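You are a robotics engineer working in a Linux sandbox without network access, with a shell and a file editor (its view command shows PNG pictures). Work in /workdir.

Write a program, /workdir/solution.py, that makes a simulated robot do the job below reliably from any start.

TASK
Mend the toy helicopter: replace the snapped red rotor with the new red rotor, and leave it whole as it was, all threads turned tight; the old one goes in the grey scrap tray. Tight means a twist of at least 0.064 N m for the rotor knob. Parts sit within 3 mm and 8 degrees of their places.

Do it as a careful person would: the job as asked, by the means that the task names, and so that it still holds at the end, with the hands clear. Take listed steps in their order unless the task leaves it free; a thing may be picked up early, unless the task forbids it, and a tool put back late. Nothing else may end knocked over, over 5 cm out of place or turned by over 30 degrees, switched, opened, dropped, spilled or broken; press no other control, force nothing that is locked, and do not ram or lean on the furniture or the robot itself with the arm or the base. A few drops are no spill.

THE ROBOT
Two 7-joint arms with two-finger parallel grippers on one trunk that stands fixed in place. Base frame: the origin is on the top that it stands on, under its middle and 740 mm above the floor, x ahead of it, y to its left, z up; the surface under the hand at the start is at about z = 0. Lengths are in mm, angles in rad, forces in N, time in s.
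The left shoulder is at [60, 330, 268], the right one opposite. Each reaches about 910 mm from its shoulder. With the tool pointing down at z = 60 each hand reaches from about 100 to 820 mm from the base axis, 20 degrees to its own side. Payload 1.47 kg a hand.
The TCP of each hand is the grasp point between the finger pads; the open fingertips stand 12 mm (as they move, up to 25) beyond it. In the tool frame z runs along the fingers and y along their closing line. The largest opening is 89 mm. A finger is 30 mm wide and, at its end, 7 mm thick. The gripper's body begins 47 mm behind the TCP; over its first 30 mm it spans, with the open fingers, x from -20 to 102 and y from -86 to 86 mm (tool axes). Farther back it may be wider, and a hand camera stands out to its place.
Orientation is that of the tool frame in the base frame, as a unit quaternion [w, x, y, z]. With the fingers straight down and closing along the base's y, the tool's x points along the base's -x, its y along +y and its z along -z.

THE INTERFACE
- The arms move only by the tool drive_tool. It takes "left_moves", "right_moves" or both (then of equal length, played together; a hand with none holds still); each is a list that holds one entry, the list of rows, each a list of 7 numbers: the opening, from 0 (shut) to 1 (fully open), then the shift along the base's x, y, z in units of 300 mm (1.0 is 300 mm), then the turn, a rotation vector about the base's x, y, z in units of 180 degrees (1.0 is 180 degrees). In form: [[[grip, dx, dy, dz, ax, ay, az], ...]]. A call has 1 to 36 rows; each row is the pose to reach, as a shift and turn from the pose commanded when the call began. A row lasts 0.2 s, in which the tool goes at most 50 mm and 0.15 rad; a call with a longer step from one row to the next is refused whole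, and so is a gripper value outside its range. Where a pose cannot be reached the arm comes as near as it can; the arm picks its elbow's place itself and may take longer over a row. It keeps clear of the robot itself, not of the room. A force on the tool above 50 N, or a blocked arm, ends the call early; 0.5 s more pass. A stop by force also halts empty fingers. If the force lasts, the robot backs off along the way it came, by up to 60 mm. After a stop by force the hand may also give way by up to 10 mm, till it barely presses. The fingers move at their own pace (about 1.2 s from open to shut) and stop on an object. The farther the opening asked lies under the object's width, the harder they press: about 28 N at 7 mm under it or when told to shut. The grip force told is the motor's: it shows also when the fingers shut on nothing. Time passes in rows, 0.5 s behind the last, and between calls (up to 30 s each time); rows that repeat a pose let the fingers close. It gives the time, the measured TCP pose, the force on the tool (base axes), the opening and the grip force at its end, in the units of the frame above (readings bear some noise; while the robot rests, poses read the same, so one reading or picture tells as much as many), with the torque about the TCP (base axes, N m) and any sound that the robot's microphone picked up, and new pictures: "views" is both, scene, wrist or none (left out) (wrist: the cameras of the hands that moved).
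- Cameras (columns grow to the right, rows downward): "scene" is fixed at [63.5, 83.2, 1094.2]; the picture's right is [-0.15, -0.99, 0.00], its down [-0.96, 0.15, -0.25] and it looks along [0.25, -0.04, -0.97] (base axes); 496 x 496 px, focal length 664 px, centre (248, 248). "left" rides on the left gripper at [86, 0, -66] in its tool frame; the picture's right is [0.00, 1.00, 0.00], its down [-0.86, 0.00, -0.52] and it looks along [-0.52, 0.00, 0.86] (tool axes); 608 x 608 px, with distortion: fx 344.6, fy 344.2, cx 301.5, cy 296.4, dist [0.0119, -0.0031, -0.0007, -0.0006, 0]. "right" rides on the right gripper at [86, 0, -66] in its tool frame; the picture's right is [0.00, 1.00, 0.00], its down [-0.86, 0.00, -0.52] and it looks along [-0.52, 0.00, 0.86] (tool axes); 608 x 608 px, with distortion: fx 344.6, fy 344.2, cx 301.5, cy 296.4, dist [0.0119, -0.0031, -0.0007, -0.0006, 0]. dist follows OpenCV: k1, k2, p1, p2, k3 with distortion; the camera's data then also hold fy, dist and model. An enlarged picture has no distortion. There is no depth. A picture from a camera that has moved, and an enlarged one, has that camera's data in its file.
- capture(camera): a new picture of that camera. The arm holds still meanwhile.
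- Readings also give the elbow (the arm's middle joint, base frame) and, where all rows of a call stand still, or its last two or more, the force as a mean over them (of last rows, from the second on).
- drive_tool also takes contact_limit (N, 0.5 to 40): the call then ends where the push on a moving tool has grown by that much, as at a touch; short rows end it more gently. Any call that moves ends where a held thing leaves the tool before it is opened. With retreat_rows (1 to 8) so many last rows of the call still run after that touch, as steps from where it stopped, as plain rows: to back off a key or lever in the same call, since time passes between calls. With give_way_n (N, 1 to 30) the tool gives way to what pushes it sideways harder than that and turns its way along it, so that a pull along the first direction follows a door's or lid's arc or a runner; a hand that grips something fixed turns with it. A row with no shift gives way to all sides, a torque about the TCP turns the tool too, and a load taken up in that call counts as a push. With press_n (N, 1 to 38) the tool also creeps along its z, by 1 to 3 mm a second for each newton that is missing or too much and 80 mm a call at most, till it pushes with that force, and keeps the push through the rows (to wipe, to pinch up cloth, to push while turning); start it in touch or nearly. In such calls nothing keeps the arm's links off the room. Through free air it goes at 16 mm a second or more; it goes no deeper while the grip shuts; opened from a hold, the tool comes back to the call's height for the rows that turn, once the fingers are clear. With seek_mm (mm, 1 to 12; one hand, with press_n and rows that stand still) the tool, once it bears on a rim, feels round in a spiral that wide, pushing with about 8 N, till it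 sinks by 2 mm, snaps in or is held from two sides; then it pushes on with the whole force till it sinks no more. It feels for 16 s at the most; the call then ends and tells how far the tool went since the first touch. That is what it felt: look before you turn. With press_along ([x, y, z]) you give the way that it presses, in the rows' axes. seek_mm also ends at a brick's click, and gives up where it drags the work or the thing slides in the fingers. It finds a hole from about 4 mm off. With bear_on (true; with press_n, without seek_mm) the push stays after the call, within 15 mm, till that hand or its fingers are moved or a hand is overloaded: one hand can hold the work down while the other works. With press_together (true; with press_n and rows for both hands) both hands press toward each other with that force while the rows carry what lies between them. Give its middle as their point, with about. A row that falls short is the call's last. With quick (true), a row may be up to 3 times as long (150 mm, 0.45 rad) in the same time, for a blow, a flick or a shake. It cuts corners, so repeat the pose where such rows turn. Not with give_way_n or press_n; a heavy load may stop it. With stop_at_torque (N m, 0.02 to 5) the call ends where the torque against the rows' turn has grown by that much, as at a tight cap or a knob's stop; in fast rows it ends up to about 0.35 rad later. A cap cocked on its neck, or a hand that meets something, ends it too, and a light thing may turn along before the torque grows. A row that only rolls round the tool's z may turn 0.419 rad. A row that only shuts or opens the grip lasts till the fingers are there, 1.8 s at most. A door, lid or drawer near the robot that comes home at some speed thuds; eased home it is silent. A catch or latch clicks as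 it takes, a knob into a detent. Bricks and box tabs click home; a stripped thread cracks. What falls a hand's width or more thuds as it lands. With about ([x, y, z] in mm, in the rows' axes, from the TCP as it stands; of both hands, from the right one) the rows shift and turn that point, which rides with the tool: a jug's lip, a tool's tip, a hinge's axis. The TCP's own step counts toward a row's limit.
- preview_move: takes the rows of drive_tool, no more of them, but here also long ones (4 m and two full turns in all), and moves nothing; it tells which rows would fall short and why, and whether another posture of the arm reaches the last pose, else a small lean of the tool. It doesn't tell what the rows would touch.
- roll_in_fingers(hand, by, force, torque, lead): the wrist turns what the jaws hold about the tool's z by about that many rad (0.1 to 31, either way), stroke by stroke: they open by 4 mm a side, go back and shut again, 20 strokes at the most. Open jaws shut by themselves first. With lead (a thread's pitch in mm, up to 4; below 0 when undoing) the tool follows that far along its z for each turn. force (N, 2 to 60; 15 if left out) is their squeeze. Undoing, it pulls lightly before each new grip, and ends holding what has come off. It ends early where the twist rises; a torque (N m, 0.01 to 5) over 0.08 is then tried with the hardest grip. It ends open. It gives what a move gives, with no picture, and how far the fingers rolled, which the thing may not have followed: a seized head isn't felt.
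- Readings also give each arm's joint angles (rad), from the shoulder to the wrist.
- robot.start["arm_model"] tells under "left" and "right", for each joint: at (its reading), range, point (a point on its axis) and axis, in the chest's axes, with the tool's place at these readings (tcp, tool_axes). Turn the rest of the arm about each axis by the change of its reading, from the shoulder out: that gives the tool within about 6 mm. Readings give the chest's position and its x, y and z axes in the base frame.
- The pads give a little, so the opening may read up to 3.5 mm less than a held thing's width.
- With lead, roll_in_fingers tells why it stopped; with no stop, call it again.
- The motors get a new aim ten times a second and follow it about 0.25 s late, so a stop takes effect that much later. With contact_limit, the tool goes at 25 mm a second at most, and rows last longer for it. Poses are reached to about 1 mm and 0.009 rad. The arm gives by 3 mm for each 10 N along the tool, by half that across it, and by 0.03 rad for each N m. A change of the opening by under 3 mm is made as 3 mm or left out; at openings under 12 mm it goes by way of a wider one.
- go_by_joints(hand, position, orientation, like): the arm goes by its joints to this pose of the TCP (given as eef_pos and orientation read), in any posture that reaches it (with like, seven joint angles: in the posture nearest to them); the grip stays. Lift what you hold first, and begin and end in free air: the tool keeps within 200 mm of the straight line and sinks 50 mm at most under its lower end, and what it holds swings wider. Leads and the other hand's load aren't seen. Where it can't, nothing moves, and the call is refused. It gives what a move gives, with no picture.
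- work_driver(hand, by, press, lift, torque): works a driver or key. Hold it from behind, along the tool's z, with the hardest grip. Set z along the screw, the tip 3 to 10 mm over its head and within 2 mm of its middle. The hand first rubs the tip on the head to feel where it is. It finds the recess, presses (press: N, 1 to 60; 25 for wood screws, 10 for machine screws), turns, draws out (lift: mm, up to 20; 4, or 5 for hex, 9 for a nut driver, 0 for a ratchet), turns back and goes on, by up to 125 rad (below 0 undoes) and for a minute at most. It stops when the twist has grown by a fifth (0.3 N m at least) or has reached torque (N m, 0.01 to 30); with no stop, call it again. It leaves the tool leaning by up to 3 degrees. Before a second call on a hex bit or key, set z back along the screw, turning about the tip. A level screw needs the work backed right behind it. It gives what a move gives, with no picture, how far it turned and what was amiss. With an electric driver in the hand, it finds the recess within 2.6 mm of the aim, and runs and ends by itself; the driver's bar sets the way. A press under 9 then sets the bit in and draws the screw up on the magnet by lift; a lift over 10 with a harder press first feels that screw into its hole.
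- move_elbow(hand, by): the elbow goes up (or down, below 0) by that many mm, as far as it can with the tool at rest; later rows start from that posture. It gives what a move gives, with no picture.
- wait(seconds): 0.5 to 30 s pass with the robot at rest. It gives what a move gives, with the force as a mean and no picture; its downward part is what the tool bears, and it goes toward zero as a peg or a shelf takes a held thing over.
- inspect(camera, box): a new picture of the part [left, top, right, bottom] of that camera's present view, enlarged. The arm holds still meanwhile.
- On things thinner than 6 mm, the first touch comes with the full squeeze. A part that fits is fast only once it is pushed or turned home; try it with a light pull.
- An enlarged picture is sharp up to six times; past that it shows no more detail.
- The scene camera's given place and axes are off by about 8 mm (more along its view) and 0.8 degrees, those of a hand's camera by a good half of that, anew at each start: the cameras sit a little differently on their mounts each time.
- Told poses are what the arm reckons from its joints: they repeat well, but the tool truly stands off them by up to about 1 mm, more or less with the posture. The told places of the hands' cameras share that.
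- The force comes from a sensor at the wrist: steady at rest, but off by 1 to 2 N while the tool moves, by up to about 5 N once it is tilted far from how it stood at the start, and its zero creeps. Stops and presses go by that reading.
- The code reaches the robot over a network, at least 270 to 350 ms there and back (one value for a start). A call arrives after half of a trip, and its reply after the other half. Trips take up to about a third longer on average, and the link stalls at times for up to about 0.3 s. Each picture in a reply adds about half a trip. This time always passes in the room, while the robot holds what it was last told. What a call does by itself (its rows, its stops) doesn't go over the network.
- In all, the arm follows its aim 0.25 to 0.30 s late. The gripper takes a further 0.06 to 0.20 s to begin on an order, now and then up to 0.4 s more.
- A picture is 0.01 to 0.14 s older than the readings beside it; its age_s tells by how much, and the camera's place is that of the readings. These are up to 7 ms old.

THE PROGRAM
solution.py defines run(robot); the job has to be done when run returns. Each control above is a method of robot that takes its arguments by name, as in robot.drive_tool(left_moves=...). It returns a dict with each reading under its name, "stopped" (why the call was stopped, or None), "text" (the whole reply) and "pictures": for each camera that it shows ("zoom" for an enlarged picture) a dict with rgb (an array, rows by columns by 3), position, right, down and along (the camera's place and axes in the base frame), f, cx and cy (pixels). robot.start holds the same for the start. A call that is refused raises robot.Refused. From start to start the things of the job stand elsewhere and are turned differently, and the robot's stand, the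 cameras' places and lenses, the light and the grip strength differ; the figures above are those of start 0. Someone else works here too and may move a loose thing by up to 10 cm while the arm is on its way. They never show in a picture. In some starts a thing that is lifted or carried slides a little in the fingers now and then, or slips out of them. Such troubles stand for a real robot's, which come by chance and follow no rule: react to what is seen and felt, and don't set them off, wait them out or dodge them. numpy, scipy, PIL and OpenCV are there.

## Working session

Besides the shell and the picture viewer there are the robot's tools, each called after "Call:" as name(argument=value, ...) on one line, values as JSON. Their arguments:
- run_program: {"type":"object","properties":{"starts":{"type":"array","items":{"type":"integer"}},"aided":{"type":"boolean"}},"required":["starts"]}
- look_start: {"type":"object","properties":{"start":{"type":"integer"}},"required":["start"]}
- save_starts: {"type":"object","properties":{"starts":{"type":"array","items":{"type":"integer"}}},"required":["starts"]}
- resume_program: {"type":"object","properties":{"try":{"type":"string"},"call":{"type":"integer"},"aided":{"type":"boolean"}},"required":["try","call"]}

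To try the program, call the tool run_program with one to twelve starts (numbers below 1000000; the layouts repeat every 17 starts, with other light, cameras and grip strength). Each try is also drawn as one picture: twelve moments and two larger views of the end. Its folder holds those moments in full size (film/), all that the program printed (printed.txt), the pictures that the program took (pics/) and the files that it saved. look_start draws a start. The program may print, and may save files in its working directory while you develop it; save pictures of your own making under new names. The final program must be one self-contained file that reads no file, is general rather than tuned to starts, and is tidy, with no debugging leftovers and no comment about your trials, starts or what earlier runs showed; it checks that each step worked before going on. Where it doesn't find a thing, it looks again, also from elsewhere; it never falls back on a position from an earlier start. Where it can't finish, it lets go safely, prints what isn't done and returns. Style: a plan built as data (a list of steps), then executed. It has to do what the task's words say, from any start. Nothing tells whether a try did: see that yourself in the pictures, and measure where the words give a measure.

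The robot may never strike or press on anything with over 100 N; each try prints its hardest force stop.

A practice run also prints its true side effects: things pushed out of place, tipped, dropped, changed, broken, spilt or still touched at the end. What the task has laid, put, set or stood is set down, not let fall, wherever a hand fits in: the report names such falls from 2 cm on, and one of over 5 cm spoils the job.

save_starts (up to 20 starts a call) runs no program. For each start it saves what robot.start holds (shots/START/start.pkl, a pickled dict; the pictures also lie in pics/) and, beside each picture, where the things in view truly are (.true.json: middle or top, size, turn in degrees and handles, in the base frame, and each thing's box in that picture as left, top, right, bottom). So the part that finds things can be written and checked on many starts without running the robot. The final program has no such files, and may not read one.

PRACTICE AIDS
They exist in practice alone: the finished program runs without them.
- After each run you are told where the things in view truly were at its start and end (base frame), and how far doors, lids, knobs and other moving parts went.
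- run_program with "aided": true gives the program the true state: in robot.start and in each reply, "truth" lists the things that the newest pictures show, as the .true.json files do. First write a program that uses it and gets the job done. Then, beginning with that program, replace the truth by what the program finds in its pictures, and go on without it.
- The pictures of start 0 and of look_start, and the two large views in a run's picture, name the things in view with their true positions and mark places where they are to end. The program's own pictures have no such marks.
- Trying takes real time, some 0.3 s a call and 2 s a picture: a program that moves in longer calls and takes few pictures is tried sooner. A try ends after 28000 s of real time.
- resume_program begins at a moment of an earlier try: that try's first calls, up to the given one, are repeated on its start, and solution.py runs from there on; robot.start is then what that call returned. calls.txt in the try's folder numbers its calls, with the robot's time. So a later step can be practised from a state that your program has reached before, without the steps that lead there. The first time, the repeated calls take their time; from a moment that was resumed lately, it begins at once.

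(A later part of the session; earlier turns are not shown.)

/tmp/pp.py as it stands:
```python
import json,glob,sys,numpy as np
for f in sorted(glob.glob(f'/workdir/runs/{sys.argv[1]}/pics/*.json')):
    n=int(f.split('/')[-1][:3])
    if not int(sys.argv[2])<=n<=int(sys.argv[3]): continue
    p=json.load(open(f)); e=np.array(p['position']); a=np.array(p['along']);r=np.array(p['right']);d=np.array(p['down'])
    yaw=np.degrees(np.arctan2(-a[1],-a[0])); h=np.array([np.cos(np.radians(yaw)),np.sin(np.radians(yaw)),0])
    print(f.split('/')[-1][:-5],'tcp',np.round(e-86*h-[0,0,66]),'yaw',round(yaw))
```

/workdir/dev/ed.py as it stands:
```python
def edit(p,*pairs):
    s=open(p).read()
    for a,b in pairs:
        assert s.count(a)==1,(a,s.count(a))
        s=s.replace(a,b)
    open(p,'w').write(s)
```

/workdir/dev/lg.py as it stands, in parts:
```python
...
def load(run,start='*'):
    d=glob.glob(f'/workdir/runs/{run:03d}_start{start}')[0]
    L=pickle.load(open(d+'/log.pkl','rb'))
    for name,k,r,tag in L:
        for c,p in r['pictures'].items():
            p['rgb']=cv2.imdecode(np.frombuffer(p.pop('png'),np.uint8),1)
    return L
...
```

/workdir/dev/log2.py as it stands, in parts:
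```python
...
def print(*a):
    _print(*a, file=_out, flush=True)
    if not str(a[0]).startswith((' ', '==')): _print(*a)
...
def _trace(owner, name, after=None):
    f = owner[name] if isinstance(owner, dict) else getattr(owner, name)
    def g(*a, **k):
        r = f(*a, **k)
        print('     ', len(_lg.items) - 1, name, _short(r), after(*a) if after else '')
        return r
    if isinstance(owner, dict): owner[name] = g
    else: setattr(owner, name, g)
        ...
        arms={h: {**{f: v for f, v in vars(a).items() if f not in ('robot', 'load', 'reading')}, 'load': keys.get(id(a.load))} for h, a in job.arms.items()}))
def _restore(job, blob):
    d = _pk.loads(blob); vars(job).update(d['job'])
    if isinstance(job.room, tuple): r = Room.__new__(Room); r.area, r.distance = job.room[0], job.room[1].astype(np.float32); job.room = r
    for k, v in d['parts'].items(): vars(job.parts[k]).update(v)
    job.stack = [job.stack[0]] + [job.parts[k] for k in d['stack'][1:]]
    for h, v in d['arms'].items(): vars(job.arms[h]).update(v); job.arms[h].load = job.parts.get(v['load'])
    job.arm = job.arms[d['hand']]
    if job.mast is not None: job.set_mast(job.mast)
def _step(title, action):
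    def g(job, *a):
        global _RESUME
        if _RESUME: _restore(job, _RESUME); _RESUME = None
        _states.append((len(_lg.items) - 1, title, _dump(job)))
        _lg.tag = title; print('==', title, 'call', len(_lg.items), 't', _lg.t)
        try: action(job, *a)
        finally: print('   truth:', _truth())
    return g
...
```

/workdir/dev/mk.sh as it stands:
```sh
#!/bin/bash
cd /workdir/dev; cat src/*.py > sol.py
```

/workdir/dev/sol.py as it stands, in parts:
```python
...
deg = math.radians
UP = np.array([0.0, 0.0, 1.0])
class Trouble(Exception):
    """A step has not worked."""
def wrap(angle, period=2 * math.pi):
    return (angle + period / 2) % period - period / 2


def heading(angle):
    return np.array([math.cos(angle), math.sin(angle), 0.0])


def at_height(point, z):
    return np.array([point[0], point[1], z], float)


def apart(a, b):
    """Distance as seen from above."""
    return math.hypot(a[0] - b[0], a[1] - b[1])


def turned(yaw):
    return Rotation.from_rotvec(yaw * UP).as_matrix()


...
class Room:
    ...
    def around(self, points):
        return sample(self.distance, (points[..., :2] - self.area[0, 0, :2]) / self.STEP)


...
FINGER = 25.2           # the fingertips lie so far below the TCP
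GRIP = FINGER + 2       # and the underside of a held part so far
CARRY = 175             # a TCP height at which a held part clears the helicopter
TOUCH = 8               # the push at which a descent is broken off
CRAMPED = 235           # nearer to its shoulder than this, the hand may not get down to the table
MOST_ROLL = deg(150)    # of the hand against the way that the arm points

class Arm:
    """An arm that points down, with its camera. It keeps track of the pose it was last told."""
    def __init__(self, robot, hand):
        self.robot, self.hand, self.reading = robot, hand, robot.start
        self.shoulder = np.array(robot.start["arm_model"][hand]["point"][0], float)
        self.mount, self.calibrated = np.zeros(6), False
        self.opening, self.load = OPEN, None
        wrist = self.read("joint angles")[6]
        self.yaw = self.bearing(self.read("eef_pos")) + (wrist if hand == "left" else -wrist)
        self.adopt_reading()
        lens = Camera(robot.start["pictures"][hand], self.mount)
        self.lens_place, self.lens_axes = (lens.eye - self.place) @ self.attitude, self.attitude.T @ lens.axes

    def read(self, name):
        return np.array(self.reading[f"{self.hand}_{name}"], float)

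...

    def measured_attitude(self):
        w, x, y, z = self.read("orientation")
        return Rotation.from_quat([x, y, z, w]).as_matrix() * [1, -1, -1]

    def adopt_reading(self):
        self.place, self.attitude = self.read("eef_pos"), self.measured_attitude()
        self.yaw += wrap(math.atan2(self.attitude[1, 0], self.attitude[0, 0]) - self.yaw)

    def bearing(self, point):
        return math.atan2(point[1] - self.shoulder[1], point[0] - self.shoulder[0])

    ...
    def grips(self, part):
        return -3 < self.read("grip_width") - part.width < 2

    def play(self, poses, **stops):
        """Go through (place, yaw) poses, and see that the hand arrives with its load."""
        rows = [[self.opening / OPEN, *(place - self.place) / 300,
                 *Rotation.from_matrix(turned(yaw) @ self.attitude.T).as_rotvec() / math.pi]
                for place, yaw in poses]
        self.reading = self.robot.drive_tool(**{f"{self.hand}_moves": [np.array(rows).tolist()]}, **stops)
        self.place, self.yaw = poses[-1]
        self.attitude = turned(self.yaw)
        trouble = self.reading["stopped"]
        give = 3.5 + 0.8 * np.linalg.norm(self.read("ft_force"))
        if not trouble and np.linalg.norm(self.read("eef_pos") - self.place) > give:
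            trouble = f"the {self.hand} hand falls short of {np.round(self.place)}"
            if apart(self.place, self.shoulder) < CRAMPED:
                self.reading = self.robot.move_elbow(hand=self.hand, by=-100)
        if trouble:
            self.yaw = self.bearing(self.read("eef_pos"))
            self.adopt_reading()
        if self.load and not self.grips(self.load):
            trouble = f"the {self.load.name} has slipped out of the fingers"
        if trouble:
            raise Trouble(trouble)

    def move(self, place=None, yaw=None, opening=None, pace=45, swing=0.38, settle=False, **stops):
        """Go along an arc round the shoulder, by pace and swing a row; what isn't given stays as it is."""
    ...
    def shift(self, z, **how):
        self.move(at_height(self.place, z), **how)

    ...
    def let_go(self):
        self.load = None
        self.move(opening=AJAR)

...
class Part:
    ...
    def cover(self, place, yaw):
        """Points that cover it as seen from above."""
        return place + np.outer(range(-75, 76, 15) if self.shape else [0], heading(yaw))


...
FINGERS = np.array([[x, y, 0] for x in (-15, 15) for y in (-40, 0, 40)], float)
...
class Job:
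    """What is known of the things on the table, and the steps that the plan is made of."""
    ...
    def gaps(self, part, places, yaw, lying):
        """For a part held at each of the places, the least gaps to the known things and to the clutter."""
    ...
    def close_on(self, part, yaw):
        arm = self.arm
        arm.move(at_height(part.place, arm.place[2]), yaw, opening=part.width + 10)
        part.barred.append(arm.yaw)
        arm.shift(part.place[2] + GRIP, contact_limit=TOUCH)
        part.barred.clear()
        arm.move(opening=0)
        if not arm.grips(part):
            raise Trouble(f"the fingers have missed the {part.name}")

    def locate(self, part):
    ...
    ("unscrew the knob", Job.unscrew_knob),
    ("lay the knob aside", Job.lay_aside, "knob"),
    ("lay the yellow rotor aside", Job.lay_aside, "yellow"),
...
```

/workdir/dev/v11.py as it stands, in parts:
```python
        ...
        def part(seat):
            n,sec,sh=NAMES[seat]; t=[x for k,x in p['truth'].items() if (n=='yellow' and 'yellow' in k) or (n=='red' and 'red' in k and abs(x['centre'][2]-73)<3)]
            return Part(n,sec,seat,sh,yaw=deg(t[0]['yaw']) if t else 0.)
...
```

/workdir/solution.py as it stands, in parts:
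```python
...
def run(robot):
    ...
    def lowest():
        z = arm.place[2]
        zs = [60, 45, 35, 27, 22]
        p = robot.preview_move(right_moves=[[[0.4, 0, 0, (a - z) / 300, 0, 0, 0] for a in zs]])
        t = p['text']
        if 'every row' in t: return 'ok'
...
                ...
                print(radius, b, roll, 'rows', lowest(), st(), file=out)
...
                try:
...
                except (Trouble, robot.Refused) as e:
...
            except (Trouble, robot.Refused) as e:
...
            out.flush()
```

Call:
resume_program(try="030_start114", call=335, aided=false)

```text
start 114: the program ran to its end; ended at 854 s after 115 calls; force stops 0; side effects: none; picture: runs/032_start114/film.png
truly, at the start (base frame, mm): toy helicopter middle [327.0, 149.0, 61.0], turned -112.0 degrees; new red rotor middle [358.0, -123.0, 11.0], turned -101.0 degrees; yellow rotor middle [314.0, 115.0, 103.0], turned -4.0 degrees; rotor knob middle [314.0, 115.0, 119.0], turned -112.0 degrees; snapped red rotor middle [314.0, 131.0, 73.0], turned -92.0 degrees; heli tray left top [304.0, 484.0, 4.0], turned -83.0 degrees; helicopter leaflet middle [572.0, -114.0, 133.0], turned -91.0 degrees; cream spares tray middle [358.0, -123.0, 7.0], turned -101.0 degrees; teal painting t-shirt middle [563.0, 271.0, 37.0], its own corners (two of the hem, then the upper outer ends) [[483.0, 272.0, 2.0], [557.0, 282.0, 1.0], [612.0, 177.0, 1.0], [509.0, 354.0, 1.0]], the middle of its top edge [647.0, 257.0, 5.0], 19% lying open; grey scrap tray middle [304.0, 484.0, 10.0], turned -83.0 degrees
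truly, at the end (base frame, mm): toy helicopter middle [318.0, 149.0, 61.0], turned -108.0 degrees; new red rotor middle [306.0, 115.0, 73.0], turned -88.0 degrees; rotor spacer middle [307.0, 114.0, 88.0], turned -49.0 degrees; yellow rotor middle [201.0, -139.0, 7.0], turned 75.0 degrees; rotor knob middle [151.0, -69.0, 8.0], turned -61.0 degrees; snapped red rotor middle [309.0, 470.0, 11.0], turned 97.0 degrees; heli tray left top [304.0, 484.0, 4.0], turned -83.0 degrees; cream spares tray middle [358.0, -123.0, 7.0], turned -101.0 degrees; grey scrap tray middle [304.0, 484.0, 10.0], turned -83.0 degrees; teal painting t-shirt middle [563.0, 271.0, 37.0], its own corners (two of the hem, then the upper outer ends) [[483.0, 272.0, 2.0], [557.0, 282.0, 1.0], [612.0, 177.0, 1.0], [509.0, 354.0, 1.0]], the middle of its top edge [647.0, 257.0, 5.0], 19% lying open; helicopter leaflet middle [572.0, -114.0, 133.0], turned -91.0 degrees
{'stopped': None, 'text': "right hand would fall short: row 1 (row 1: the arm would meet the robot's body; short by 160.0 mm and 0.0 rad; no clear posture reaches the last pose from here; it does with the tool turned by [-0.105, 0.244, 0.0] rad about the base axes)", 'right hand would fall short': "row 1 (row 1: the arm would meet the robot's body; short by 160.0 mm and 0.0 rad; no clear posture reaches the last pose from here; it does with the tool turned by [-0.105, 0.244, 0.0] rad about the base axes)", 'pictures': {}}
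```

```bash
cd /workdir && cp dev/sol.py solution.py; cat runs/032_start114/probe.txt
```

```text
236 0 0 rows ok [-1.9, 1.5, 2.2, 2.8, -0.9, 1.7, 0.9] el [1.0, -618.0, 314.0]
      down ok [-1.7, 1.8, 2.2, 2.7, -1.0, 2.0, 1.1] el [61.0, -626.0, 241.0]
      up   ok [-2.9, 0.9, 2.9, 2.9, -0.2, 1.1, 0.2] el [-119.0, -391.0, 498.0]
236 50 20 rows ok [-1.7, 1.0, 2.6, 2.8, -0.5, 1.2, 0.1] el [61.0, -546.0, 473.0]
      down ok [-1.3, 1.2, 2.3, 2.8, -0.8, 1.5, 0.4] el [174.0, -574.0, 394.0]
      up   ok [-2.0, 0.8, 2.9, 2.9, -0.2, 1.1, -0.2] el [-16.0, -501.0, 500.0]
236 50 -90 rows ok [-1.8, 0.9, 2.7, 2.8, -0.4, 1.2, 1.9] el [31.0, -528.0, 489.0]
      down ok [-1.3, 1.2, 2.3, 2.8, -0.7, 1.4, 2.3] el [155.0, -571.0, 414.0]
      up   ok [-2.0, 0.8, 2.9, 2.9, -0.2, 1.1, 1.7] el [-11.0, -502.0, 500.0]
236 25 90 rows ok [-1.8, 1.1, 2.4, 2.8, -0.7, 1.4, -0.9] el [29.0, -582.0, 423.0]
      down ok [-1.6, 1.4, 2.3, 2.8, -0.9, 1.6, -0.7] el [96.0, -612.0, 356.0]
      up   ok [-2.5, 0.8, 2.9, 2.9, -0.2, 1.1, -1.4] el [-80.0, -453.0, 500.0]
205 0 0 rows row 1, 3, 4, 5 7.0 other [-2.4, 1.2, 2.5, 2.9, -0.6, 1.4, 0.6] el [-109.0, -536.0, 401.0]
      down row 1, 3, 4, 5 37.0 other [-2.1, 1.5, 2.3, 2.8, -0.8, 1.7, 0.9] el [-42.0, -605.0, 319.0]
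      up   row 4, 5 (row  9.0 other [-2.9, 1.0, 2.9, 2.9, -0.2, 1.2, 0.2] el [-156.0, -391.0, 464.0]
205 50 20 rows row 2, 3, 4, 5 5.0 other [-1.7, 1.1, 2.6, 2.9, -0.5, 1.3, 0.1] el [50.0, -577.0, 433.0]
      down row 2, 3, 4, 5 5.0 other [-1.3, 1.4, 2.4, 2.9, -0.7, 1.6, 0.4] el [161.0, -594.0, 361.0]
      up   row 2, 3, 4, 5 5.0 other [-2.1, 1.0, 3.0, 2.9, -0.2, 1.2, -0.2] el [-45.0, -526.0, 466.0]
205 50 -90 rows row 3, 4, 5 (r 8.0 other [-1.8, 1.1, 2.7, 2.9, -0.4, 1.3, 1.9] el [24.0, -564.0, 449.0]
      down row 3, 4, 5 (r 8.0 other [-1.3, 1.4, 2.4, 2.9, -0.7, 1.6, 2.3] el [160.0, -593.0, 364.0]
      up   row 3, 4, 5 (r 8.0 other [-2.2, 1.0, 3.0, 2.9, -0.1, 1.2, 1.7] el [-58.0, -517.0, 468.0]
205 25 90 rows row 3, 4, 5 (r 6.0 other [-1.9, 1.3, 2.4, 2.9, -0.7, 1.5, -0.9] el [11.0, -598.0, 388.0]
      down row 3, 4, 5 (r 6.0 other [-1.6, 1.5, 2.3, 2.8, -0.8, 1.7, -0.7] el [88.0, -622.0, 316.0]
      up   row 3, 4, 5 (r 8.0 other [-2.4, 1.0, 2.9, 2.9, -0.3, 1.2, -1.3] el [-99.0, -492.0, 461.0]
175 0 0 rows row 1, 2, 3, 4 47.0 other [-2.4, 1.4, 2.6, 3.0, -0.6, 1.6, 0.6] el [-136.0, -535.0, 359.0]
      down row 1, 2, 3, 4 48.0 other [-2.2, 1.6, 2.4, 2.9, -0.7, 1.7, 0.8] el [-81.0, -589.0, 309.0]
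      up   row 1, 2, 3, 4 47.0 other [-3.0, 1.2, 3.1, 3.0, -0.1, 1.3, 0.1] el [-192.0, -358.0, 424.0]
175 50 20 rows row 1, 2, 3, 4 47.0 other [-1.7, 1.3, 2.7, 3.0, -0.4, 1.5, 0.1] el [39.0, -601.0, 389.0]
      down row 1, 2, 3, 4 47.0 other [-1.3, 1.5, 2.4, 2.9, -0.7, 1.7, 0.4] el [158.0, -607.0, 317.0]
      up   row 1, 2, 3, 4 47.0 other [-2.1, 1.2, 3.0, 3.0, -0.2, 1.4, -0.2] el [-55.0, -558.0, 421.0]
175 50 -90 rows row 1, 2, 3, 4 48.0 [-1.8, 1.3, 2.7, 3.0, -0.4, 1.4, 2.0] el [14.0, -594.0, 398.0]
      down row 1, 2, 3, 4 48.0 [-1.4, 1.5, 2.5, 2.9, -0.7, 1.7, 2.3] el [150.0, -608.0, 324.0]
      up   row 1, 2, 3, 4 48.0 [-2.1, 1.2, 3.0, 3.0, -0.2, 1.4, 1.8] el [-51.0, -560.0, 421.0]
175 25 90 rows row 1, 2, 3, 4 48.0 other [-1.9, 1.5, 2.5, 2.9, -0.7, 1.6, -0.9] el [7.0, -615.0, 334.0]
      down row 1, 2, 3, 4 48.0 other [-1.8, 1.5, 2.5, 2.9, -0.7, 1.7, -0.8] el [19.0, -619.0, 327.0]
      up   row 1, 2, 3, 4 48.0 other [-2.5, 1.2, 3.0, 3.0, -0.2, 1.4, -1.4] el [-140.0, -489.0, 421.0]
145 0 0 rows row 1, 2, 3, 4 75.0 other [-2.5, 1.6, 2.6, 3.0, -0.5, 1.7, 0.6] el [-151.0, -535.0, 313.0]
      down row 1, 2, 3, 4 75.0 other [-2.5, 1.6, 2.6, 3.0, -0.5, 1.7, 0.6] el [-151.0, -535.0, 313.0]
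      up   row 1, 2, 3, 4 72.0 other [-3.0, 1.4, 3.1, 3.0, -0.1, 1.5, 0.1] el [-218.0, -361.0, 370.0]
145 50 20 rows row 1, 2, 3, 4 83.0 other [-1.7, 1.5, 2.7, 3.0, -0.4, 1.6, 0.1] el [33.0, -619.0, 335.0]
      down row 1, 2, 3, 4 85.0 other [-1.7, 1.5, 2.7, 3.0, -0.4, 1.6, 0.2] el [47.0, -621.0, 331.0]
      up   row 1, 2, 3, 4 72.0 other [-2.0, 1.4, 2.9, 3.0, -0.2, 1.5, -0.1] el [-56.0, -586.0, 366.0]
145 50 -90 rows row 1, 2, 3, 4 104.0 [-1.9, 1.4, 2.9, 3.0, -0.3, 1.5, 1.9] el [-30.0, -599.0, 359.0]
      down row 1, 2, 3, 4 104.0 [-1.9, 1.4, 2.9, 3.0, -0.3, 1.5, 1.9] el [-30.0, -599.0, 358.0]
      up   row 1, 2, 3, 4 104.0 [-1.9, 1.4, 2.9, 3.0, -0.3, 1.5, 1.9] el [-30.0, -599.0, 358.0]
145 25 90 rows row 1, 2, 3, 4 95.0 [0.3, -1.4, 0.1, 3.0, 0.1, 1.5, -1.7] el [-205.0, -409.0, 377.0]
      down row 1, 2, 3, 4 95.0 [0.2, -1.4, 0.2, 3.0, 0.2, 1.5, -1.8] el [-218.0, -361.0, 371.0]
      up   row 1, 2, 3, 4 95.0 [0.2, -1.4, 0.2, 3.0, 0.2, 1.5, -1.7] el [-211.0, -390.0, 376.0]
```

```bash
cd /workdir && cat dev/sol.py > solution.py && cat >> solution.py <<'E'

def run(robot):
    import re
    robot.start['pictures']['right'] = robot.capture(camera='right')['pictures']['right']
    arm = Arm(robot, 'right')
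    out = open('probe.txt', 'w')
    def lowest():
        z = arm.place[2]
        zs = [60, 45, 35, 27, 22]
        p = robot.preview_move(right_moves=[[[0.4, 0, 0, (a - z) / 300, 0, 0, 0] for a in zs]])
        t = p['text']
        if 'every row' in t: return 'ok'
        return re.sub('.*fall short: ', '', t.split('\n')[0])[:14] + ' ' + ' '.join(re.findall(r'short by ([\d.]+)', t)[:1]) + (' other' if 'another posture' in t else '') + ('' if 'body' in t else ' ' + t[40:130])
    def st(): return '%s el %s t %.0f' % (np.round(arm.read('joint angles'), 1).tolist(), np.round(arm.read('elbow')).tolist(), arm.reading['time'])
    def go(place, like=None):
        kw = {} if like is None else dict(like=list(map(float, like)))
        arm.reading = robot.go_by_joints(hand='right', position=list(map(float, place)), orientation=arm.read('orientation').tolist(), **kw)
        arm.adopt_reading()
    arm.shift(CARRY)
    for radius in (200, 160):
        for b, roll in ((0, 0), (50, 20), (50, -90), (25, 140)):
            place = at_height(arm.shoulder + radius * heading(deg(b)), 240)
            try:
                arm.move(place, deg(b + roll))
                q = arm.read('joint angles')
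                print(radius, b, roll, 'rows', lowest(), st(), file=out)
                like = q.copy(); like[4] = wrap(q[4] + math.pi); like[5] = -q[5]; like[6] = wrap(q[6] + math.pi)
                try:
                    go(at_height(place, 100), like)
                    print('      flip', lowest(), st(), file=out)
                    arm.shift(240)
                    print('      rose', st(), file=out)
                except (Trouble, robot.Refused) as e:
                    print('      flip trouble', str(e)[:200], st(), file=out)
                go(place, q)
                print('      back', st(), file=out)
            except (Trouble, robot.Refused) as e:
                print(radius, b, roll, 'trouble', str(e)[:200], st(), file=out)
            out.flush()
E
```

```text
(no output)
```

Call:
resume_program(try="030_start114", call=335, aided=false)

```text
start 114: the program ran to its end; ended at 714 s after 32 calls; force stops 0; side effects: none; picture: runs/033_start114/film.png
truly, at the start (base frame, mm): toy helicopter middle [327.0, 149.0, 61.0], turned -112.0 degrees; new red rotor middle [358.0, -123.0, 11.0], turned -101.0 degrees; yellow rotor middle [314.0, 115.0, 103.0], turned -4.0 degrees; rotor knob middle [314.0, 115.0, 119.0], turned -112.0 degrees; snapped red rotor middle [314.0, 131.0, 73.0], turned -92.0 degrees; heli tray left top [304.0, 484.0, 4.0], turned -83.0 degrees; helicopter leaflet middle [572.0, -114.0, 133.0], turned -91.0 degrees; cream spares tray middle [358.0, -123.0, 7.0], turned -101.0 degrees; teal painting t-shirt middle [563.0, 271.0, 37.0], its own corners (two of the hem, then the upper outer ends) [[483.0, 272.0, 2.0], [557.0, 282.0, 1.0], [612.0, 177.0, 1.0], [509.0, 354.0, 1.0]], the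 middle of its top edge [647.0, 257.0, 5.0], 19% lying open; grey scrap tray middle [304.0, 484.0, 10.0], turned -83.0 degrees
truly, at the end (base frame, mm): toy helicopter middle [318.0, 149.0, 61.0], turned -108.0 degrees; new red rotor middle [306.0, 115.0, 73.0], turned -88.0 degrees; rotor spacer middle [307.0, 114.0, 88.0], turned -49.0 degrees; yellow rotor middle [201.0, -139.0, 7.0], turned 75.0 degrees; rotor knob middle [151.0, -69.0, 8.0], turned -61.0 degrees; snapped red rotor middle [309.0, 470.0, 11.0], turned 97.0 degrees; heli tray left top [304.0, 484.0, 4.0], turned -83.0 degrees; cream spares tray middle [358.0, -123.0, 7.0], turned -101.0 degrees; grey scrap tray middle [304.0, 484.0, 10.0], turned -83.0 degrees; teal painting t-shirt middle [563.0, 271.0, 37.0], its own corners (two of the hem, then the upper outer ends) [[483.0, 272.0, 2.0], [557.0, 282.0, 1.0], [612.0, 177.0, 1.0], [509.0, 354.0, 1.0]], the middle of its top edge [647.0, 257.0, 5.0], 19% lying open; helicopter leaflet middle [572.0, -114.0, 133.0], turned -91.0 degrees
```

```bash
cd /workdir && cp dev/sol.py solution.py; cat runs/033_start114/probe.txt
```

```text
200 0 0 rows row 1, 2, 3, 4 31.0 other [-1.8, 1.6, 2.5, 2.7, -0.7, 2.0, 1.0] el [28.0, -624.0, 302.0] t 669
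      flip ok [-1.4, 1.2, 2.0, 2.8, 2.1, -1.3, -1.7] el [151.0, -581.0, 400.0] t 676
      rose [-1.5, 1.0, 2.3, 2.5, 2.5, -1.5, -2.0] el [112.0, -561.0, 448.0] t 678
200 0 0 trouble it found no way there; nothing moved [-1.5, 1.0, 2.3, 2.5, 2.5, -1.5, -2.0] el [112.0, -561.0, 448.0] t 678
200 50 20 rows ok [-0.8, 0.9, 2.3, 2.5, 2.5, -1.4, -2.4] el [238.0, -447.0, 476.0] t 682
      flip trouble it found no way there; nothing moved [-0.8, 0.9, 2.3, 2.5, 2.5, -1.4, -2.4] el [238.0, -447.0, 476.0] t 682
      back [-0.8, 0.9, 2.3, 2.5, 2.5, -1.4, -2.4] el [238.0, -447.0, 476.0] t 684
200 50 -90 rows ok [-1.4, 0.6, 2.6, 2.4, 2.8, -1.2, -1.1] el [113.0, -437.0, 541.0] t 688
      flip trouble it found no way there; nothing moved [-1.4, 0.6, 2.6, 2.4, 2.8, -1.2, -1.1] el [113.0, -437.0, 541.0] t 688
      back [-1.3, 0.6, 2.5, 2.4, 2.8, -1.2, -1.0] el [130.0, -442.0, 535.0] t 690
200 25 140 trouble the right hand falls short of [ 241. -245.  240.] [-0.8, 1.2, 2.3, 2.5, 2.4, -1.6, -2.8] el [266.0, -485.0, 417.0] t 696
160 0 0 rows ok [-1.9, 0.9, 2.5, 2.6, 2.7, -1.4, -2.2] el [34.0, -532.0, 485.0] t 699
      flip trouble it found no way there; nothing moved [-1.9, 0.9, 2.5, 2.6, 2.7, -1.4, -2.2] el [34.0, -532.0, 485.0] t 699
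160 0 0 trouble it found no way there; nothing moved [-1.9, 0.9, 2.5, 2.6, 2.7, -1.4, -2.2] el [34.0, -532.0, 485.0] t 699
160 50 20 rows row 4, 5 (row  7.0 other [-1.1, 0.8, 2.5, 2.6, 2.7, -1.3, -2.6] el [178.0, -481.0, 496.0] t 704
      flip trouble it found no way there; nothing moved [-1.1, 0.8, 2.5, 2.6, 2.7, -1.3, -2.6] el [178.0, -481.0, 496.0] t 704
160 50 20 trouble it found no way there; nothing moved [-1.1, 0.8, 2.5, 2.6, 2.7, -1.3, -2.6] el [178.0, -481.0, 496.0] t 704
160 50 -90 rows row 4, 5 (row  6.0 [-1.6, 0.6, 2.8, 2.5, 2.9, -1.2, -1.1] el [77.0, -466.0, 532.0] t 707
      flip trouble it found no way there; nothing moved [-1.6, 0.6, 2.8, 2.5, 2.9, -1.2, -1.1] el [77.0, -466.0, 532.0] t 707
160 50 -90 trouble it found no way there; nothing moved [-1.6, 0.6, 2.8, 2.5, 2.9, -1.2, -1.1] el [77.0, -466.0, 532.0] t 707
160 25 140 trouble the right hand falls short of [ 205. -262.  240.] [-1.3, 0.9, 2.5, 2.6, 2.7, -1.4, -3.0] el [149.0, -510.0, 488.0] t 714
```

```bash
cd /workdir/dev && cat > mv.py <<'E'
import pickle,glob,numpy as np,gc
S=np.array([60,-330])
for f in sorted(glob.glob('../runs/*/log.pkl')):
    try: L=pickle.load(open(f,'rb'))
    except Exception as e: continue
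    T={}; ev=[]; park={}
    for i,(n,k,r,tag) in enumerate(L):
        for x in r.get('truth',[]):
            if 'centre' not in x: continue
            c=np.array(x['centre'],float); o=T.get(x['name'])
            if o is not None and abs(c[2]-o[2])<5 and c[2]<70 and np.hypot(*(c-o)[:2])>28:
                ev.append('%s@%d %s->%s d%.0f r%.0f->%.0f'%(x['name'][-12:],i,o[:2].astype(int),c[:2].astype(int),np.hypot(*(c-o)[:2]),np.hypot(*(o[:2]-S)),np.hypot(*(c[:2]-S))))
            T[x['name']]=c
            if c[2]<10 and x['name'] in('rotor knob','rotor spacer','yellow rotor'): park.setdefault(x['name'],int(np.hypot(*(c[:2]-S))))
    if len(L)>400: print(f[8:-8],len(L),list(park.values()),'; '.join(ev))
    del L; gc.collect()
E
python3 mv.py
```

```text
015_start16 487 [219, 211, 255] 
015_start7 506 [372, 565, 317] 
015_start9 521 [585, 313, 237] yellow rotor@189 [187 -54]->[206 -88] d39 r304->283
017_start0 434 [300, 464, 240] 
017_start1 459 [243, 560, 240] y helicopter@445 [222 108]->[234  38] d71 r467->407
017_start11 502 [408, 255, 388] y helicopter@368 [256 166]->[267 132] d36 r533->506
017_start12 459 [272, 327, 268] rotor knob@164 [140 -70]->[102 -67] d38 r272->266
017_start2 445 [452, 236, 525] ew red rotor@269 [ 334 -196]->[ 359 -179] d30 r305->335
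017_start3 463 [497, 238, 496] rotor knob@158 [381  50]->[380 -10] d60 r497->453; rotor knob@159 [380 -10]->[380 -39] d29 r453->433
017_start4 459 [245, 313, 237] rotor knob@165 [ 149 -101]->[126 -53] d53 r246->285; rotor knob@166 [126 -53]->[113 -28] d28 r285->307
017_start5 462 [370, 259, 446] 
017_start6 933 [] y helicopter@161 [255 136]->[292  94] d56 r505->483; y helicopter@175 [292  93]->[242  66] d57 r482->436; y helicopter@189 [242  65]->[222 120] d59 r435->478; y helicopter@203 [221 117]->[279 129] d59 r475->509; y helicopter@217 [277 128]->[275  72] d56 r507->456; y helicopter@231 [275  70]->[218  85] d59 r454->444; y helicopter@245 [218  84]->[239 137] d57 r443->500; y helicopter@264 [239 137]->[285 107] d55 r500->492; y helicopter@274 [286 106]->[245  66] d57 r491->437; y helicopter@288 [245  64]->[212 113] d59 r435->468; y helicopter@302 [211 112]->[263 136] d57 r467->508; y helicopter@316 [263 136]->[276  82] d56 r508->465; y helicopter@330 [276  81]->[218  79] d58 r464->438; y helicopter@344 [219  78]->[226 136] d58 r438->495; y helicopter@358 [226 135]->[278 119] d54 r494->499; y helicopter@372 [279 118]->[250  69] d57 r499->442; y helicopter@386 [251  69]->[205 106] d59 r442->459; y helicopter@400 [206 105]->[248 143] d57 r459->509; y helicopter@414 [249 144]->[276  95] d56 r510->477; y helicopter@428 [278  94]->[222  77] d59 r477->438; y helicopter@442 [223  77]->[216 134] d57 r438->490; y helicopter@456 [215 134]->[271 131] d56 r489->507; y helicopter@470 [271 131]->[257  77] d56 r507->452; y helicopter@489 [257  77]->[203 101] d59 r452->454; y helicopter@499 [204 100]->[237 148] d58 r453->510; y helicopter@513 [237 147]->[274 106] d55 r509->486; y helicopter@527 [275 106]->[224  76] d59 r486->438; y helicopter@541 [226  77]->[204 131] d58 r440->483; y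 helicopter@555 [205 130]->[260 141] d56 r482->512; y helicopter@569 [260 143]->[259  85] d58 r514->460; y helicopter@583 [260  85]->[202  97] d59 r461->450; y helicopter@597 [203  97]->[223 151] d58 r450->508; y helicopter@611 [223 151]->[270 122] d55 r508->498; y helicopter@625 [271 122]->[231  81] d57 r499->445; y helicopter@639 [232  81]->[197 128] d59 r446->478; y helicopter@653 [197 127]->[247 152] d56 r477->517; y helicopter@667 [249 152]->[263  98] d56 r518->474; y helicopter@681 [265  99]->[206  94] d59 r475->448; y helicopter@695 [207  94]->[212 152] d58 r449->505; y helicopter@714 [213 152]->[267 135] d57 r506->509; y helicopter@724 [267 135]->[239  85] d57 r509->452; y helicopter@738 [241  85]->[195 121] d58 r453->471; y helicopter@752 [196 121]->[237 160] d57 r471->521; y helicopter@766 [238 160]->[265 111] d56 r521->486; y helicopter@780 [266 111]->[210  94] d59 r487->450; y helicopter@794 [212  93]->[204 151] d59 r449->502; y helicopter@808 [205 150]->[259 148] d54 r501->518; y helicopter@822 [260 148]->[245  93] d57 r518->462; y helicopter@836 [247  94]->[192 117] d60 r463->466; y helicopter@850 [193 118]->[225 165] d57 r467->522; y helicopter@864 [226 166]->[264 125] d56 r523->499; y helicopter@878 [265 125]->[216  94] d58 r499->452; y helicopter@892 [217  94]->[194 147] d58 r452->495; y helicopter@906 [195 147]->[248 161] d55 r496->526; y helicopter@920 [250 161]->[250 104] d57 r526->474
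017_start8 448 [483, 440, 528] 
021_start10 560 [236, 292, 308] 
021_start17 539 [301, 457, 460] 
021_start21 512 [256, 243, 240] y helicopter@499 [313 132]->[283 153] d37 r527->532
022_start13 520 [292, 274, 239] y helicopter@497 [362 111]->[333 127] d33 r534->532
022_start15 505 [243, 589, 241] 
022_start18 514 [251, 571, 241] rotor knob@360 [ 161 -100]->[ 182 -174] d77 r251->198
022_start19 489 [455, 237, 535] ckshaw wheel@164 [311 230]->[311 300] d70 r614->678; ckshaw wheel@165 [311 300]->[311 230] d70 r678->614; ckshaw wheel@165 [311 230]->[311 300] d70 r614->678; ckshaw wheel@166 [311 300]->[311 230] d70 r678->614; ckshaw wheel@166 [311 230]->[311 300] d70 r614->678; ckshaw wheel@167 [311 300]->[311 230] d70 r678->614; ckshaw wheel@167 [311 230]->[311 300] d70 r614->678; ckshaw wheel@168 [311 300]->[311 230] d70 r678->614; ckshaw wheel@168 [311 230]->[311 300] d70 r614->678; ckshaw wheel@169 [311 300]->[311 230] d70 r678->614; ckshaw wheel@169 [311 230]->[311 300] d70 r614->678; ckshaw wheel@170 [311 300]->[311 230] d70 r678->614; ckshaw wheel@170 [311 230]->[311 300] d70 r614->678; ckshaw wheel@171 [311 300]->[311 230] d70 r678->614; ckshaw wheel@209 [311 230]->[311 300] d70 r614->678; ckshaw wheel@210 [311 300]->[311 230] d70 r678->614; ckshaw wheel@210 [311 230]->[311 300] d70 r614->678; ckshaw wheel@211 [311 300]->[311 230] d70 r678->614; ckshaw wheel@211 [311 230]->[311 300] d70 r614->678; ckshaw wheel@212 [311 300]->[311 230] d70 r678->614; ckshaw wheel@212 [311 230]->[311 300] d70 r614->678; ckshaw wheel@213 [311 300]->[311 230] d70 r678->614; ckshaw wheel@213 [311 230]->[311 300] d70 r614->678; ckshaw wheel@214 [311 300]->[311 230] d70 r678->614; ckshaw wheel@214 [311 230]->[311 300] d70 r614->678; ckshaw wheel@215 [311 300]->[311 230] d70 r678->614; ckshaw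 wheel@215 [311 230]->[311 300] d70 r614->678; ckshaw wheel@216 [311 300]->[311 230] d70 r678->614; ckshaw wheel@216 [311 230]->[311 300] d70 r614->678; ckshaw wheel@217 [311 300]->[311 230] d70 r678->614; ckshaw wheel@217 [311 230]->[311 300] d70 r614->678; ckshaw wheel@218 [311 300]->[311 230] d70 r678->614; ckshaw wheel@218 [311 230]->[311 300] d70 r614->678; ckshaw wheel@219 [311 300]->[311 230] d70 r678->614; ckshaw wheel@219 [311 230]->[311 300] d70 r614->678; ckshaw wheel@220 [311 300]->[311 230] d70 r678->614; ckshaw wheel@220 [311 230]->[311 300] d70 r614->678; ckshaw wheel@255 [311 300]->[311 370] d70 r678->744; ckshaw wheel@255 [311 370]->[311 300] d70 r744->678; ckshaw wheel@255 [311 300]->[311 440] d140 r678->810; ckshaw wheel@255 [311 440]->[311 230] d210 r810->614; ckshaw wheel@256 [311 230]->[311 370] d140 r614->744; ckshaw wheel@256 [311 370]->[311 300] d70 r744->678; ckshaw wheel@256 [311 300]->[311 440] d140 r678->810; ckshaw wheel@256 [311 440]->[311 230] d210 r810->614; ckshaw wheel@257 [311 230]->[311 370] d140 r614->744; ckshaw wheel@257 [311 370]->[311 300] d70 r744->678; ckshaw wheel@257 [311 300]->[311 440] d140 r678->810; ckshaw wheel@257 [311 440]->[311 230] d210 r810->614; ckshaw wheel@258 [311 230]->[311 370] d140 r614->744; ckshaw wheel@258 [311 370]->[311 300] d70 r744->678; ckshaw wheel@258 [311 300]->[311 440] d140 r678->810; ckshaw wheel@258 [311 440]->[311 230] d210 r810->614; ckshaw wheel@259 [311 230]->[311 370] d140 r614->744; ckshaw wheel@259 [311 370]->[311 300] d70 r744->678; ckshaw wheel@259 [311 300]->[311 440] d140 r678->810; ckshaw wheel@259 [311 440]->[311 230] d210 r810->614; ckshaw wheel@260 [311 230]->[311 370] d140 r614->744; ckshaw wheel@260 [311 370]->[311 300] d70 r744->678; ckshaw wheel@260 [311 300]->[311 440] d140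 r678->810; ckshaw wheel@260 [311 440]->[311 230] d210 r810->614; ckshaw wheel@261 [311 230]->[311 370] d140 r614->744; ckshaw wheel@261 [311 370]->[311 300] d70 r744->678; ckshaw wheel@261 [311 300]->[311 440] d140 r678->810; ckshaw wheel@261 [311 440]->[311 230] d210 r810->614; ckshaw wheel@262 [311 230]->[311 370] d140 r614->744; ckshaw wheel@262 [311 370]->[311 300] d70 r744->678; ckshaw wheel@262 [311 300]->[311 440] d140 r678->810; ckshaw wheel@262 [311 440]->[311 230] d210 r810->614; ckshaw wheel@263 [311 230]->[311 370] d140 r614->744; ckshaw wheel@263 [311 370]->[311 300] d70 r744->678; ckshaw wheel@263 [311 300]->[311 440] d140 r678->810; ckshaw wheel@263 [311 440]->[311 230] d210 r810->614; ckshaw wheel@264 [311 230]->[311 370] d140 r614->744; ckshaw wheel@264 [311 370]->[311 300] d70 r744->678; ckshaw wheel@264 [311 300]->[311 440] d140 r678->810; ckshaw wheel@264 [311 440]->[311 230] d210 r810->614; ckshaw wheel@265 [311 230]->[311 370] d140 r614->744; ckshaw wheel@265 [311 370]->[311 300] d70 r744->678; ckshaw wheel@265 [311 300]->[311 440] d140 r678->810; ckshaw wheel@265 [311 440]->[311 230] d210 r810->614; ckshaw wheel@266 [311 230]->[311 370] d140 r614->744; ckshaw wheel@266 [311 370]->[311 300] d70 r744->678; ckshaw wheel@266 [311 300]->[311 440] d140 r678->810; ckshaw wheel@266 [311 440]->[311 230] d210 r810->614; ckshaw wheel@304 [311 230]->[311 300] d70 r614->678; ckshaw wheel@305 [311 300]->[311 230] d70 r678->614; ckshaw wheel@305 [311 230]->[311 300] d70 r614->678; ckshaw wheel@306 [311 300]->[311 230] d70 r678->614; ckshaw wheel@306 [311 230]->[311 300] d70 r614->678; ckshaw wheel@307 [311 300]->[311 230] d70 r678->614; ckshaw wheel@307 [311 230]->[311 300] d70 r614->678; ckshaw wheel@308 [311 300]->[311 230] d70 r678->614; ckshaw wheel@308 [311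 230]->[311 300] d70 r614->678; ckshaw wheel@309 [311 300]->[311 230] d70 r678->614; ckshaw wheel@309 [311 230]->[311 300] d70 r614->678; ckshaw wheel@360 [311 300]->[311 230] d70 r678->614; ckshaw wheel@364 [311 230]->[311 300] d70 r614->678; ckshaw wheel@365 [311 300]->[311 230] d70 r678->614; ckshaw wheel@365 [311 230]->[311 300] d70 r614->678
022_start20 482 [237, 558, 446] 
022_start22 506 [404, 564, 304] 
022_start23 511 [250, 265, 396] y helicopter@498 [233 143]->[262 132] d31 r504->504
022_start24 473 [381, 565, 327] 
027_start14 529 [242, 268, 275] ew red rotor@279 [320 -52]->[361 -47] d41 r381->413; y helicopter@516 [234 168]->[265 147] d37 r528->519
027_start25 495 [507, 477, 450] 
027_start26 510 [558, 327, 265] ew red rotor@274 [351 -71]->[ 344 -100] d30 r390->365; y helicopter@497 [200 214]->[235 199] d38 r562->557
027_start27 536 [237, 296, 321] 
027_start28 510 [400, 278, 332] y helicopter@497 [303 121]->[277 150] d39 r512->527
027_start29 490 [262, 325, 251] 
027_start31 507 [241, 264, 275] 
027_start33 501 [291, 278, 240] 
027_start34 479 [290, 469, 515] 
028_start27 528 [237, 296, 321] 
028_start30 497 [293, 260, 240] 
028_start32 508 [247, 572, 241] 
028_start35 508 [236, 580, 241] 
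028_start36 520 [259, 453, 522] 
028_start37 502 [445, 566, 237] 
028_start38 535 [265, 250, 240] 
028_start40 526 [241, 599, 275] y helicopter@513 [236 146]->[261 130] d30 r507->502
028_start41 475 [380, 566, 332] 
```

```bash
cd /workdir/dev && cat > c3.py <<'E'
import pickle,glob,sys,numpy as np
exec(open('sol.py').read()); 
src=open('log2.py').read(); import pickle as _pk
exec(src[src.index('def _restore'):src.index('def _step')])
s0=pickle.load(open(sorted(glob.glob('/workdir/shots/*/start.pkl'))[0],'rb'))
class R: start=s0
def spot(self,part,W,R0):
    arm, yellow = self.arm, self.parts["yellow"]
    lying = self.lying(part) + self.blocked
    if yellow in self.stack and part is not yellow:
        lying += list(yellow.cover(*spot(self,yellow,W,R0)[:2]))
    places = np.array([(x, y, 0.0) for x in range(100, 410, 10) for y in range(-330, 210, 10)
                       if CRAMPED < apart((x, y), arm.shoulder) < 600])
    bearings = np.array([arm.bearing(place) for place in places]); radii=np.linalg.norm(places - arm.shoulder, axis=1)
    past_trunk = (abs(bearings) > deg(68)) & (radii > 280)
    choices = []
    for yaw in np.radians(range(0, 360, 15)):
        below = places[:, None] + np.vstack([FINGERS @ turned(yaw).T, 1.15 * part.cover(0, yaw)])
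        gap = np.min([self.room.around(below).min(1), *self.gaps(part, places, yaw, lying)], 0)
        worth = np.minimum(gap, 30) - 0.02 * np.linalg.norm(places - self.mast, axis=1)+W*np.minimum(radii,R0)
        worth[past_trunk | (abs(wrap(yaw - bearings)) > MOST_ROLL - deg(10))] = -np.inf
        i=worth.argmax(); choices.append((worth.max(), places[i], yaw, radii[i], gap[i]))
    return max(choices, key=lambda choice: choice[0])[1:]
seen=set()
for f in sorted(glob.glob('../runs/02[78]*/states.pkl')):
    st=int(f.split('start')[1].split('/')[0])
    if st%17 in seen: continue
    seen.add(st%17)
    b=[x for x in pickle.load(open(f,'rb')) if x[1]=='lay the knob aside'][0][2]
    row=[]
    for W,R0 in ((0,300),(0.15,300),(0.3,290)):
        j=Job(R); _restore(j,b); o=[]
        for k in('knob','yellow','spacer'):
            p=j.parts[k]
            if p in j.stack: j.stack.remove(p)
            p.place,p.yaw,r,g=spot(j,p,W,R0); o.append('%3d/%2d'%(r,g))
        row.append(' '.join(o))
    print('%2d'%(st%17),' | '.join(row))
E
python3 c3.py
```

```text
14 241/31 269/30 276/34 | 278/30 278/28 270/30 | 278/30 278/28 270/30
 8 506/22 486/30 466/16 | 506/22 486/30 466/16 | 506/22 486/30 466/16
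 9 557/30 326/30 265/30 | 557/30 326/30 300/30 | 557/30 326/30 291/30
10 237/33 295/32 320/32 | 320/32 295/32 310/31 | 291/30 295/32 347/31
11 400/31 278/30 332/19 | 400/31 278/30 332/19 | 400/31 278/30 332/19
12 262/34 326/24 251/32 | 300/33 317/31 272/29 | 290/31 317/31 272/29
16 291/30 278/30 240/34 | 291/30 278/30 342/31 | 291/30 278/30 342/31
 0 290/27 470/24 517/11 | 300/27 470/24 517/11 | 290/27 470/24 517/11
13 294/31 260/31 240/29 | 304/29 278/29 240/32 | 294/31 278/29 300/23
15 246/35 573/23 241/35 | 292/30 573/23 252/29 | 292/30 573/23 252/29
 1 237/27 568/16 240/32 | 300/29 568/16 237/27 | 300/29 568/16 245/24
 2 259/32 453/31 526/30 | 526/30 445/29 582/31 | 526/30 445/29 582/31
 3 445/29 566/24 237/25 | 445/29 566/24 554/19 | 445/29 566/24 554/19
 4 265/31 250/31 240/32 | 300/32 326/30 269/29 | 290/30 326/30 272/28
 6 240/33 599/ 0 274/25 | 274/25 599/ 0 250/33 | 274/25 599/ 0 250/33
 7 380/26 566/33 331/25 | 380/26 566/33 331/25 | 380/26 566/33 331/25
```

```bash
cd /workdir && python3 /tmp/pp.py 030_start111 370 430; python3 /tmp/pp.py 030_start116 305 365
```

```text
385_zoom tcp [234. 155. 159.] yaw 7
389_zoom tcp [180. -41.  61.] yaw -60
390_right tcp [180. -41.  61.] yaw -60
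400_right tcp [181. -42. 270.] yaw -60
402_zoom tcp [181. -42.  62.] yaw -60
403_right tcp [181. -41.  63.] yaw -60
410_zoom tcp [231. 180. 170.] yaw 7
411_zoom tcp [231. 180. 170.] yaw 7
428_zoom tcp [237. 156. 159.] yaw 8
319_zoom tcp [328. 451.  66.] yaw 82
323_left tcp [329. 451. 270.] yaw -8
330_zoom tcp [327. -59.  63.] yaw -92
332_right tcp [326. -59. 269.] yaw -92
335_zoom tcp [275. -43.  63.] yaw -92
336_right tcp [275. -43.  63.] yaw -92
344_zoom tcp [275. -46.  65.] yaw -93
345_right tcp [275. -46.  65.] yaw -93
352_zoom tcp [274. -46.  64.] yaw -92
353_right tcp [274. -46.  64.] yaw -92
361_zoom tcp [196. 155. 169.] yaw 51
362_zoom tcp [196. 155. 169.] yaw 51
```

```bash
cd /workdir && python3 - <<'E'
import cv2,numpy as np
d='runs/030_start116/pics/'
ims=[cv2.resize(cv2.imread(d+f+'.png'),(400,400)) for f in('332_right','336_right','345_right','353_right')]
cv2.imwrite('/tmp/m.png',np.hstack(ims))
E
sed -n '270,305p' runs/030_start116/calls.txt | tr '\n' ';'
```

```text
270 527.8 s drive_tool;271 529.0 s drive_tool;272 530.5 s drive_tool;273 531.5 s drive_tool;274 531.8 s inspect;275 533.5 s drive_tool;276 535.0 s drive_tool;277 538.4 s drive_tool;278 538.8 s capture;279 540.9 s drive_tool;280 545.1 s drive_tool;281 546.4 s go_by_joints;282 549.8 s drive_tool;283 562.2 s drive_tool;284 562.6 s inspect;285 564.7 s drive_tool;286 565.1 s capture;287 567.2 s drive_tool;288 576.3 s drive_tool;289 576.6 s inspect;290 577.3 s capture;291 579.1 s drive_tool;292 581.3 s drive_tool;293 582.8 s drive_tool;294 584.1 s drive_tool;295 587.0 s drive_tool;296 592.2 s drive_tool;297 592.5 s inspect;298 593.2 s capture;299 595.1 s drive_tool;300 597.5 s drive_tool;301 599.0 s drive_tool;302 600.4 s drive_tool;303 603.2 s drive_tool;304 608.6 s drive_tool;305 609.0 s inspect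;
```

View /tmp/m.png

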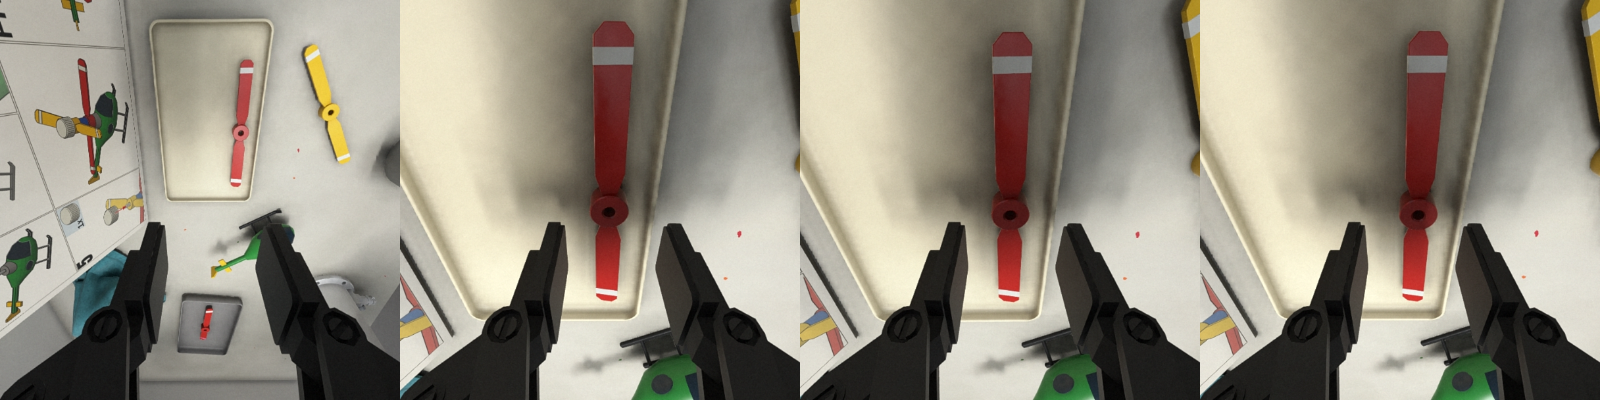

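```bash
cd /workdir/dev && python3 - <<'E'
from ed import edit
edit('src/60_arm.py',
("""CRAMPED = 235           # nearer to its shoulder than this, the hand may not get down to the table
""","""CRAMPED = 240           # nearer to its shoulder than this, the hand may not get down to the table
ROOMY = 300             # from here on it does so in any posture
"""),
("""            if apart(self.place, self.shoulder) < CRAMPED:
                self.reading = self.robot.move_elbow(hand=self.hand, by=-100)
""","""            if apart(self.place, self.shoulder) < ROOMY:
                self.reading = self.robot.move_elbow(hand=self.hand, by=-100 if self.read("elbow")[2] > 280 else 200)
"""),
("""    def measured_attitude(self):
""","""    def tilt(self):
        \"\"\"The torque that tips the fingertips; it is positive if the left one bears on something.\"\"\"
        return (self.read("ft_torque") + np.cross(FINGER / 1000 * UP, self.read("ft_force"))) @ heading(self.yaw)

    def measured_attitude(self):
"""))
edit('src/70_job.py',
("""        bearings = np.array([arm.bearing(place) for place in places])
        past_trunk = (abs(bearings) > deg(68)) & (np.linalg.norm(places - arm.shoulder, axis=1) > 280)
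""","""        radii, bearings = np.array([(apart(place, arm.shoulder), arm.bearing(place)) for place in places]).T
        past_trunk = (abs(bearings) > deg(68)) & (radii > 280)
        handiness = 0.2 * np.minimum(radii, ROOMY) - 0.02 * np.linalg.norm(places - self.mast, axis=1)
"""),
("""            worth = np.minimum(gap, 30) - 0.02 * np.linalg.norm(places - self.mast, axis=1)
""","""            worth = np.minimum(gap, 30) + handiness
"""),
("""        part.barred.append(arm.yaw)
        arm.shift(part.place[2] + GRIP, contact_limit=TOUCH)
        part.barred.clear()
        arm.move(opening=0)
        if not arm.grips(part):
            raise Trouble(f"the fingers have missed the {part.name}")
""","""        idle = arm.tilt()
        try:
            arm.shift(part.place[2] + GRIP, contact_limit=TOUCH)
        except Trouble:
            part.barred.append(arm.yaw)
            if part not in self.stack and arm.place[2] - FINGER < part.place[2] + part.height - 2:
                self.draw_clear(part, arm.tilt() - idle)
            raise
        part.barred.clear()
        arm.move(opening=0)
        if not arm.grips(part):
            raise Trouble(f"the fingers have missed the {part.name}")

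    def draw_clear(self, part, tilt):
        \"\"\"Slide a part by its top away from what has stopped a finger, or else away from the shoulder.\"\"\"
        arm = self.arm
        way = arm.yaw - math.copysign(math.pi / 2, tilt) if abs(tilt) > 0.03 else arm.bearing(part.place)
        arm.shift(arm.place[2] + 1)
        arm.move(opening=0)
        part.place = part.place + 15 * heading(way)
        arm.move(at_height(part.place, arm.place[2]), pace=5)
        arm.let_go()
"""))
E
./mk.sh; awk 'length>120' sol.py; cat >> log2.py <<'E'
_trace(Arm, 'tilt', _arm)
E
cat sol.py log2.py > ../solution.py; python3 -c "import ast;ast.parse(open('../solution.py').read())"
```

```text
(no output)
```

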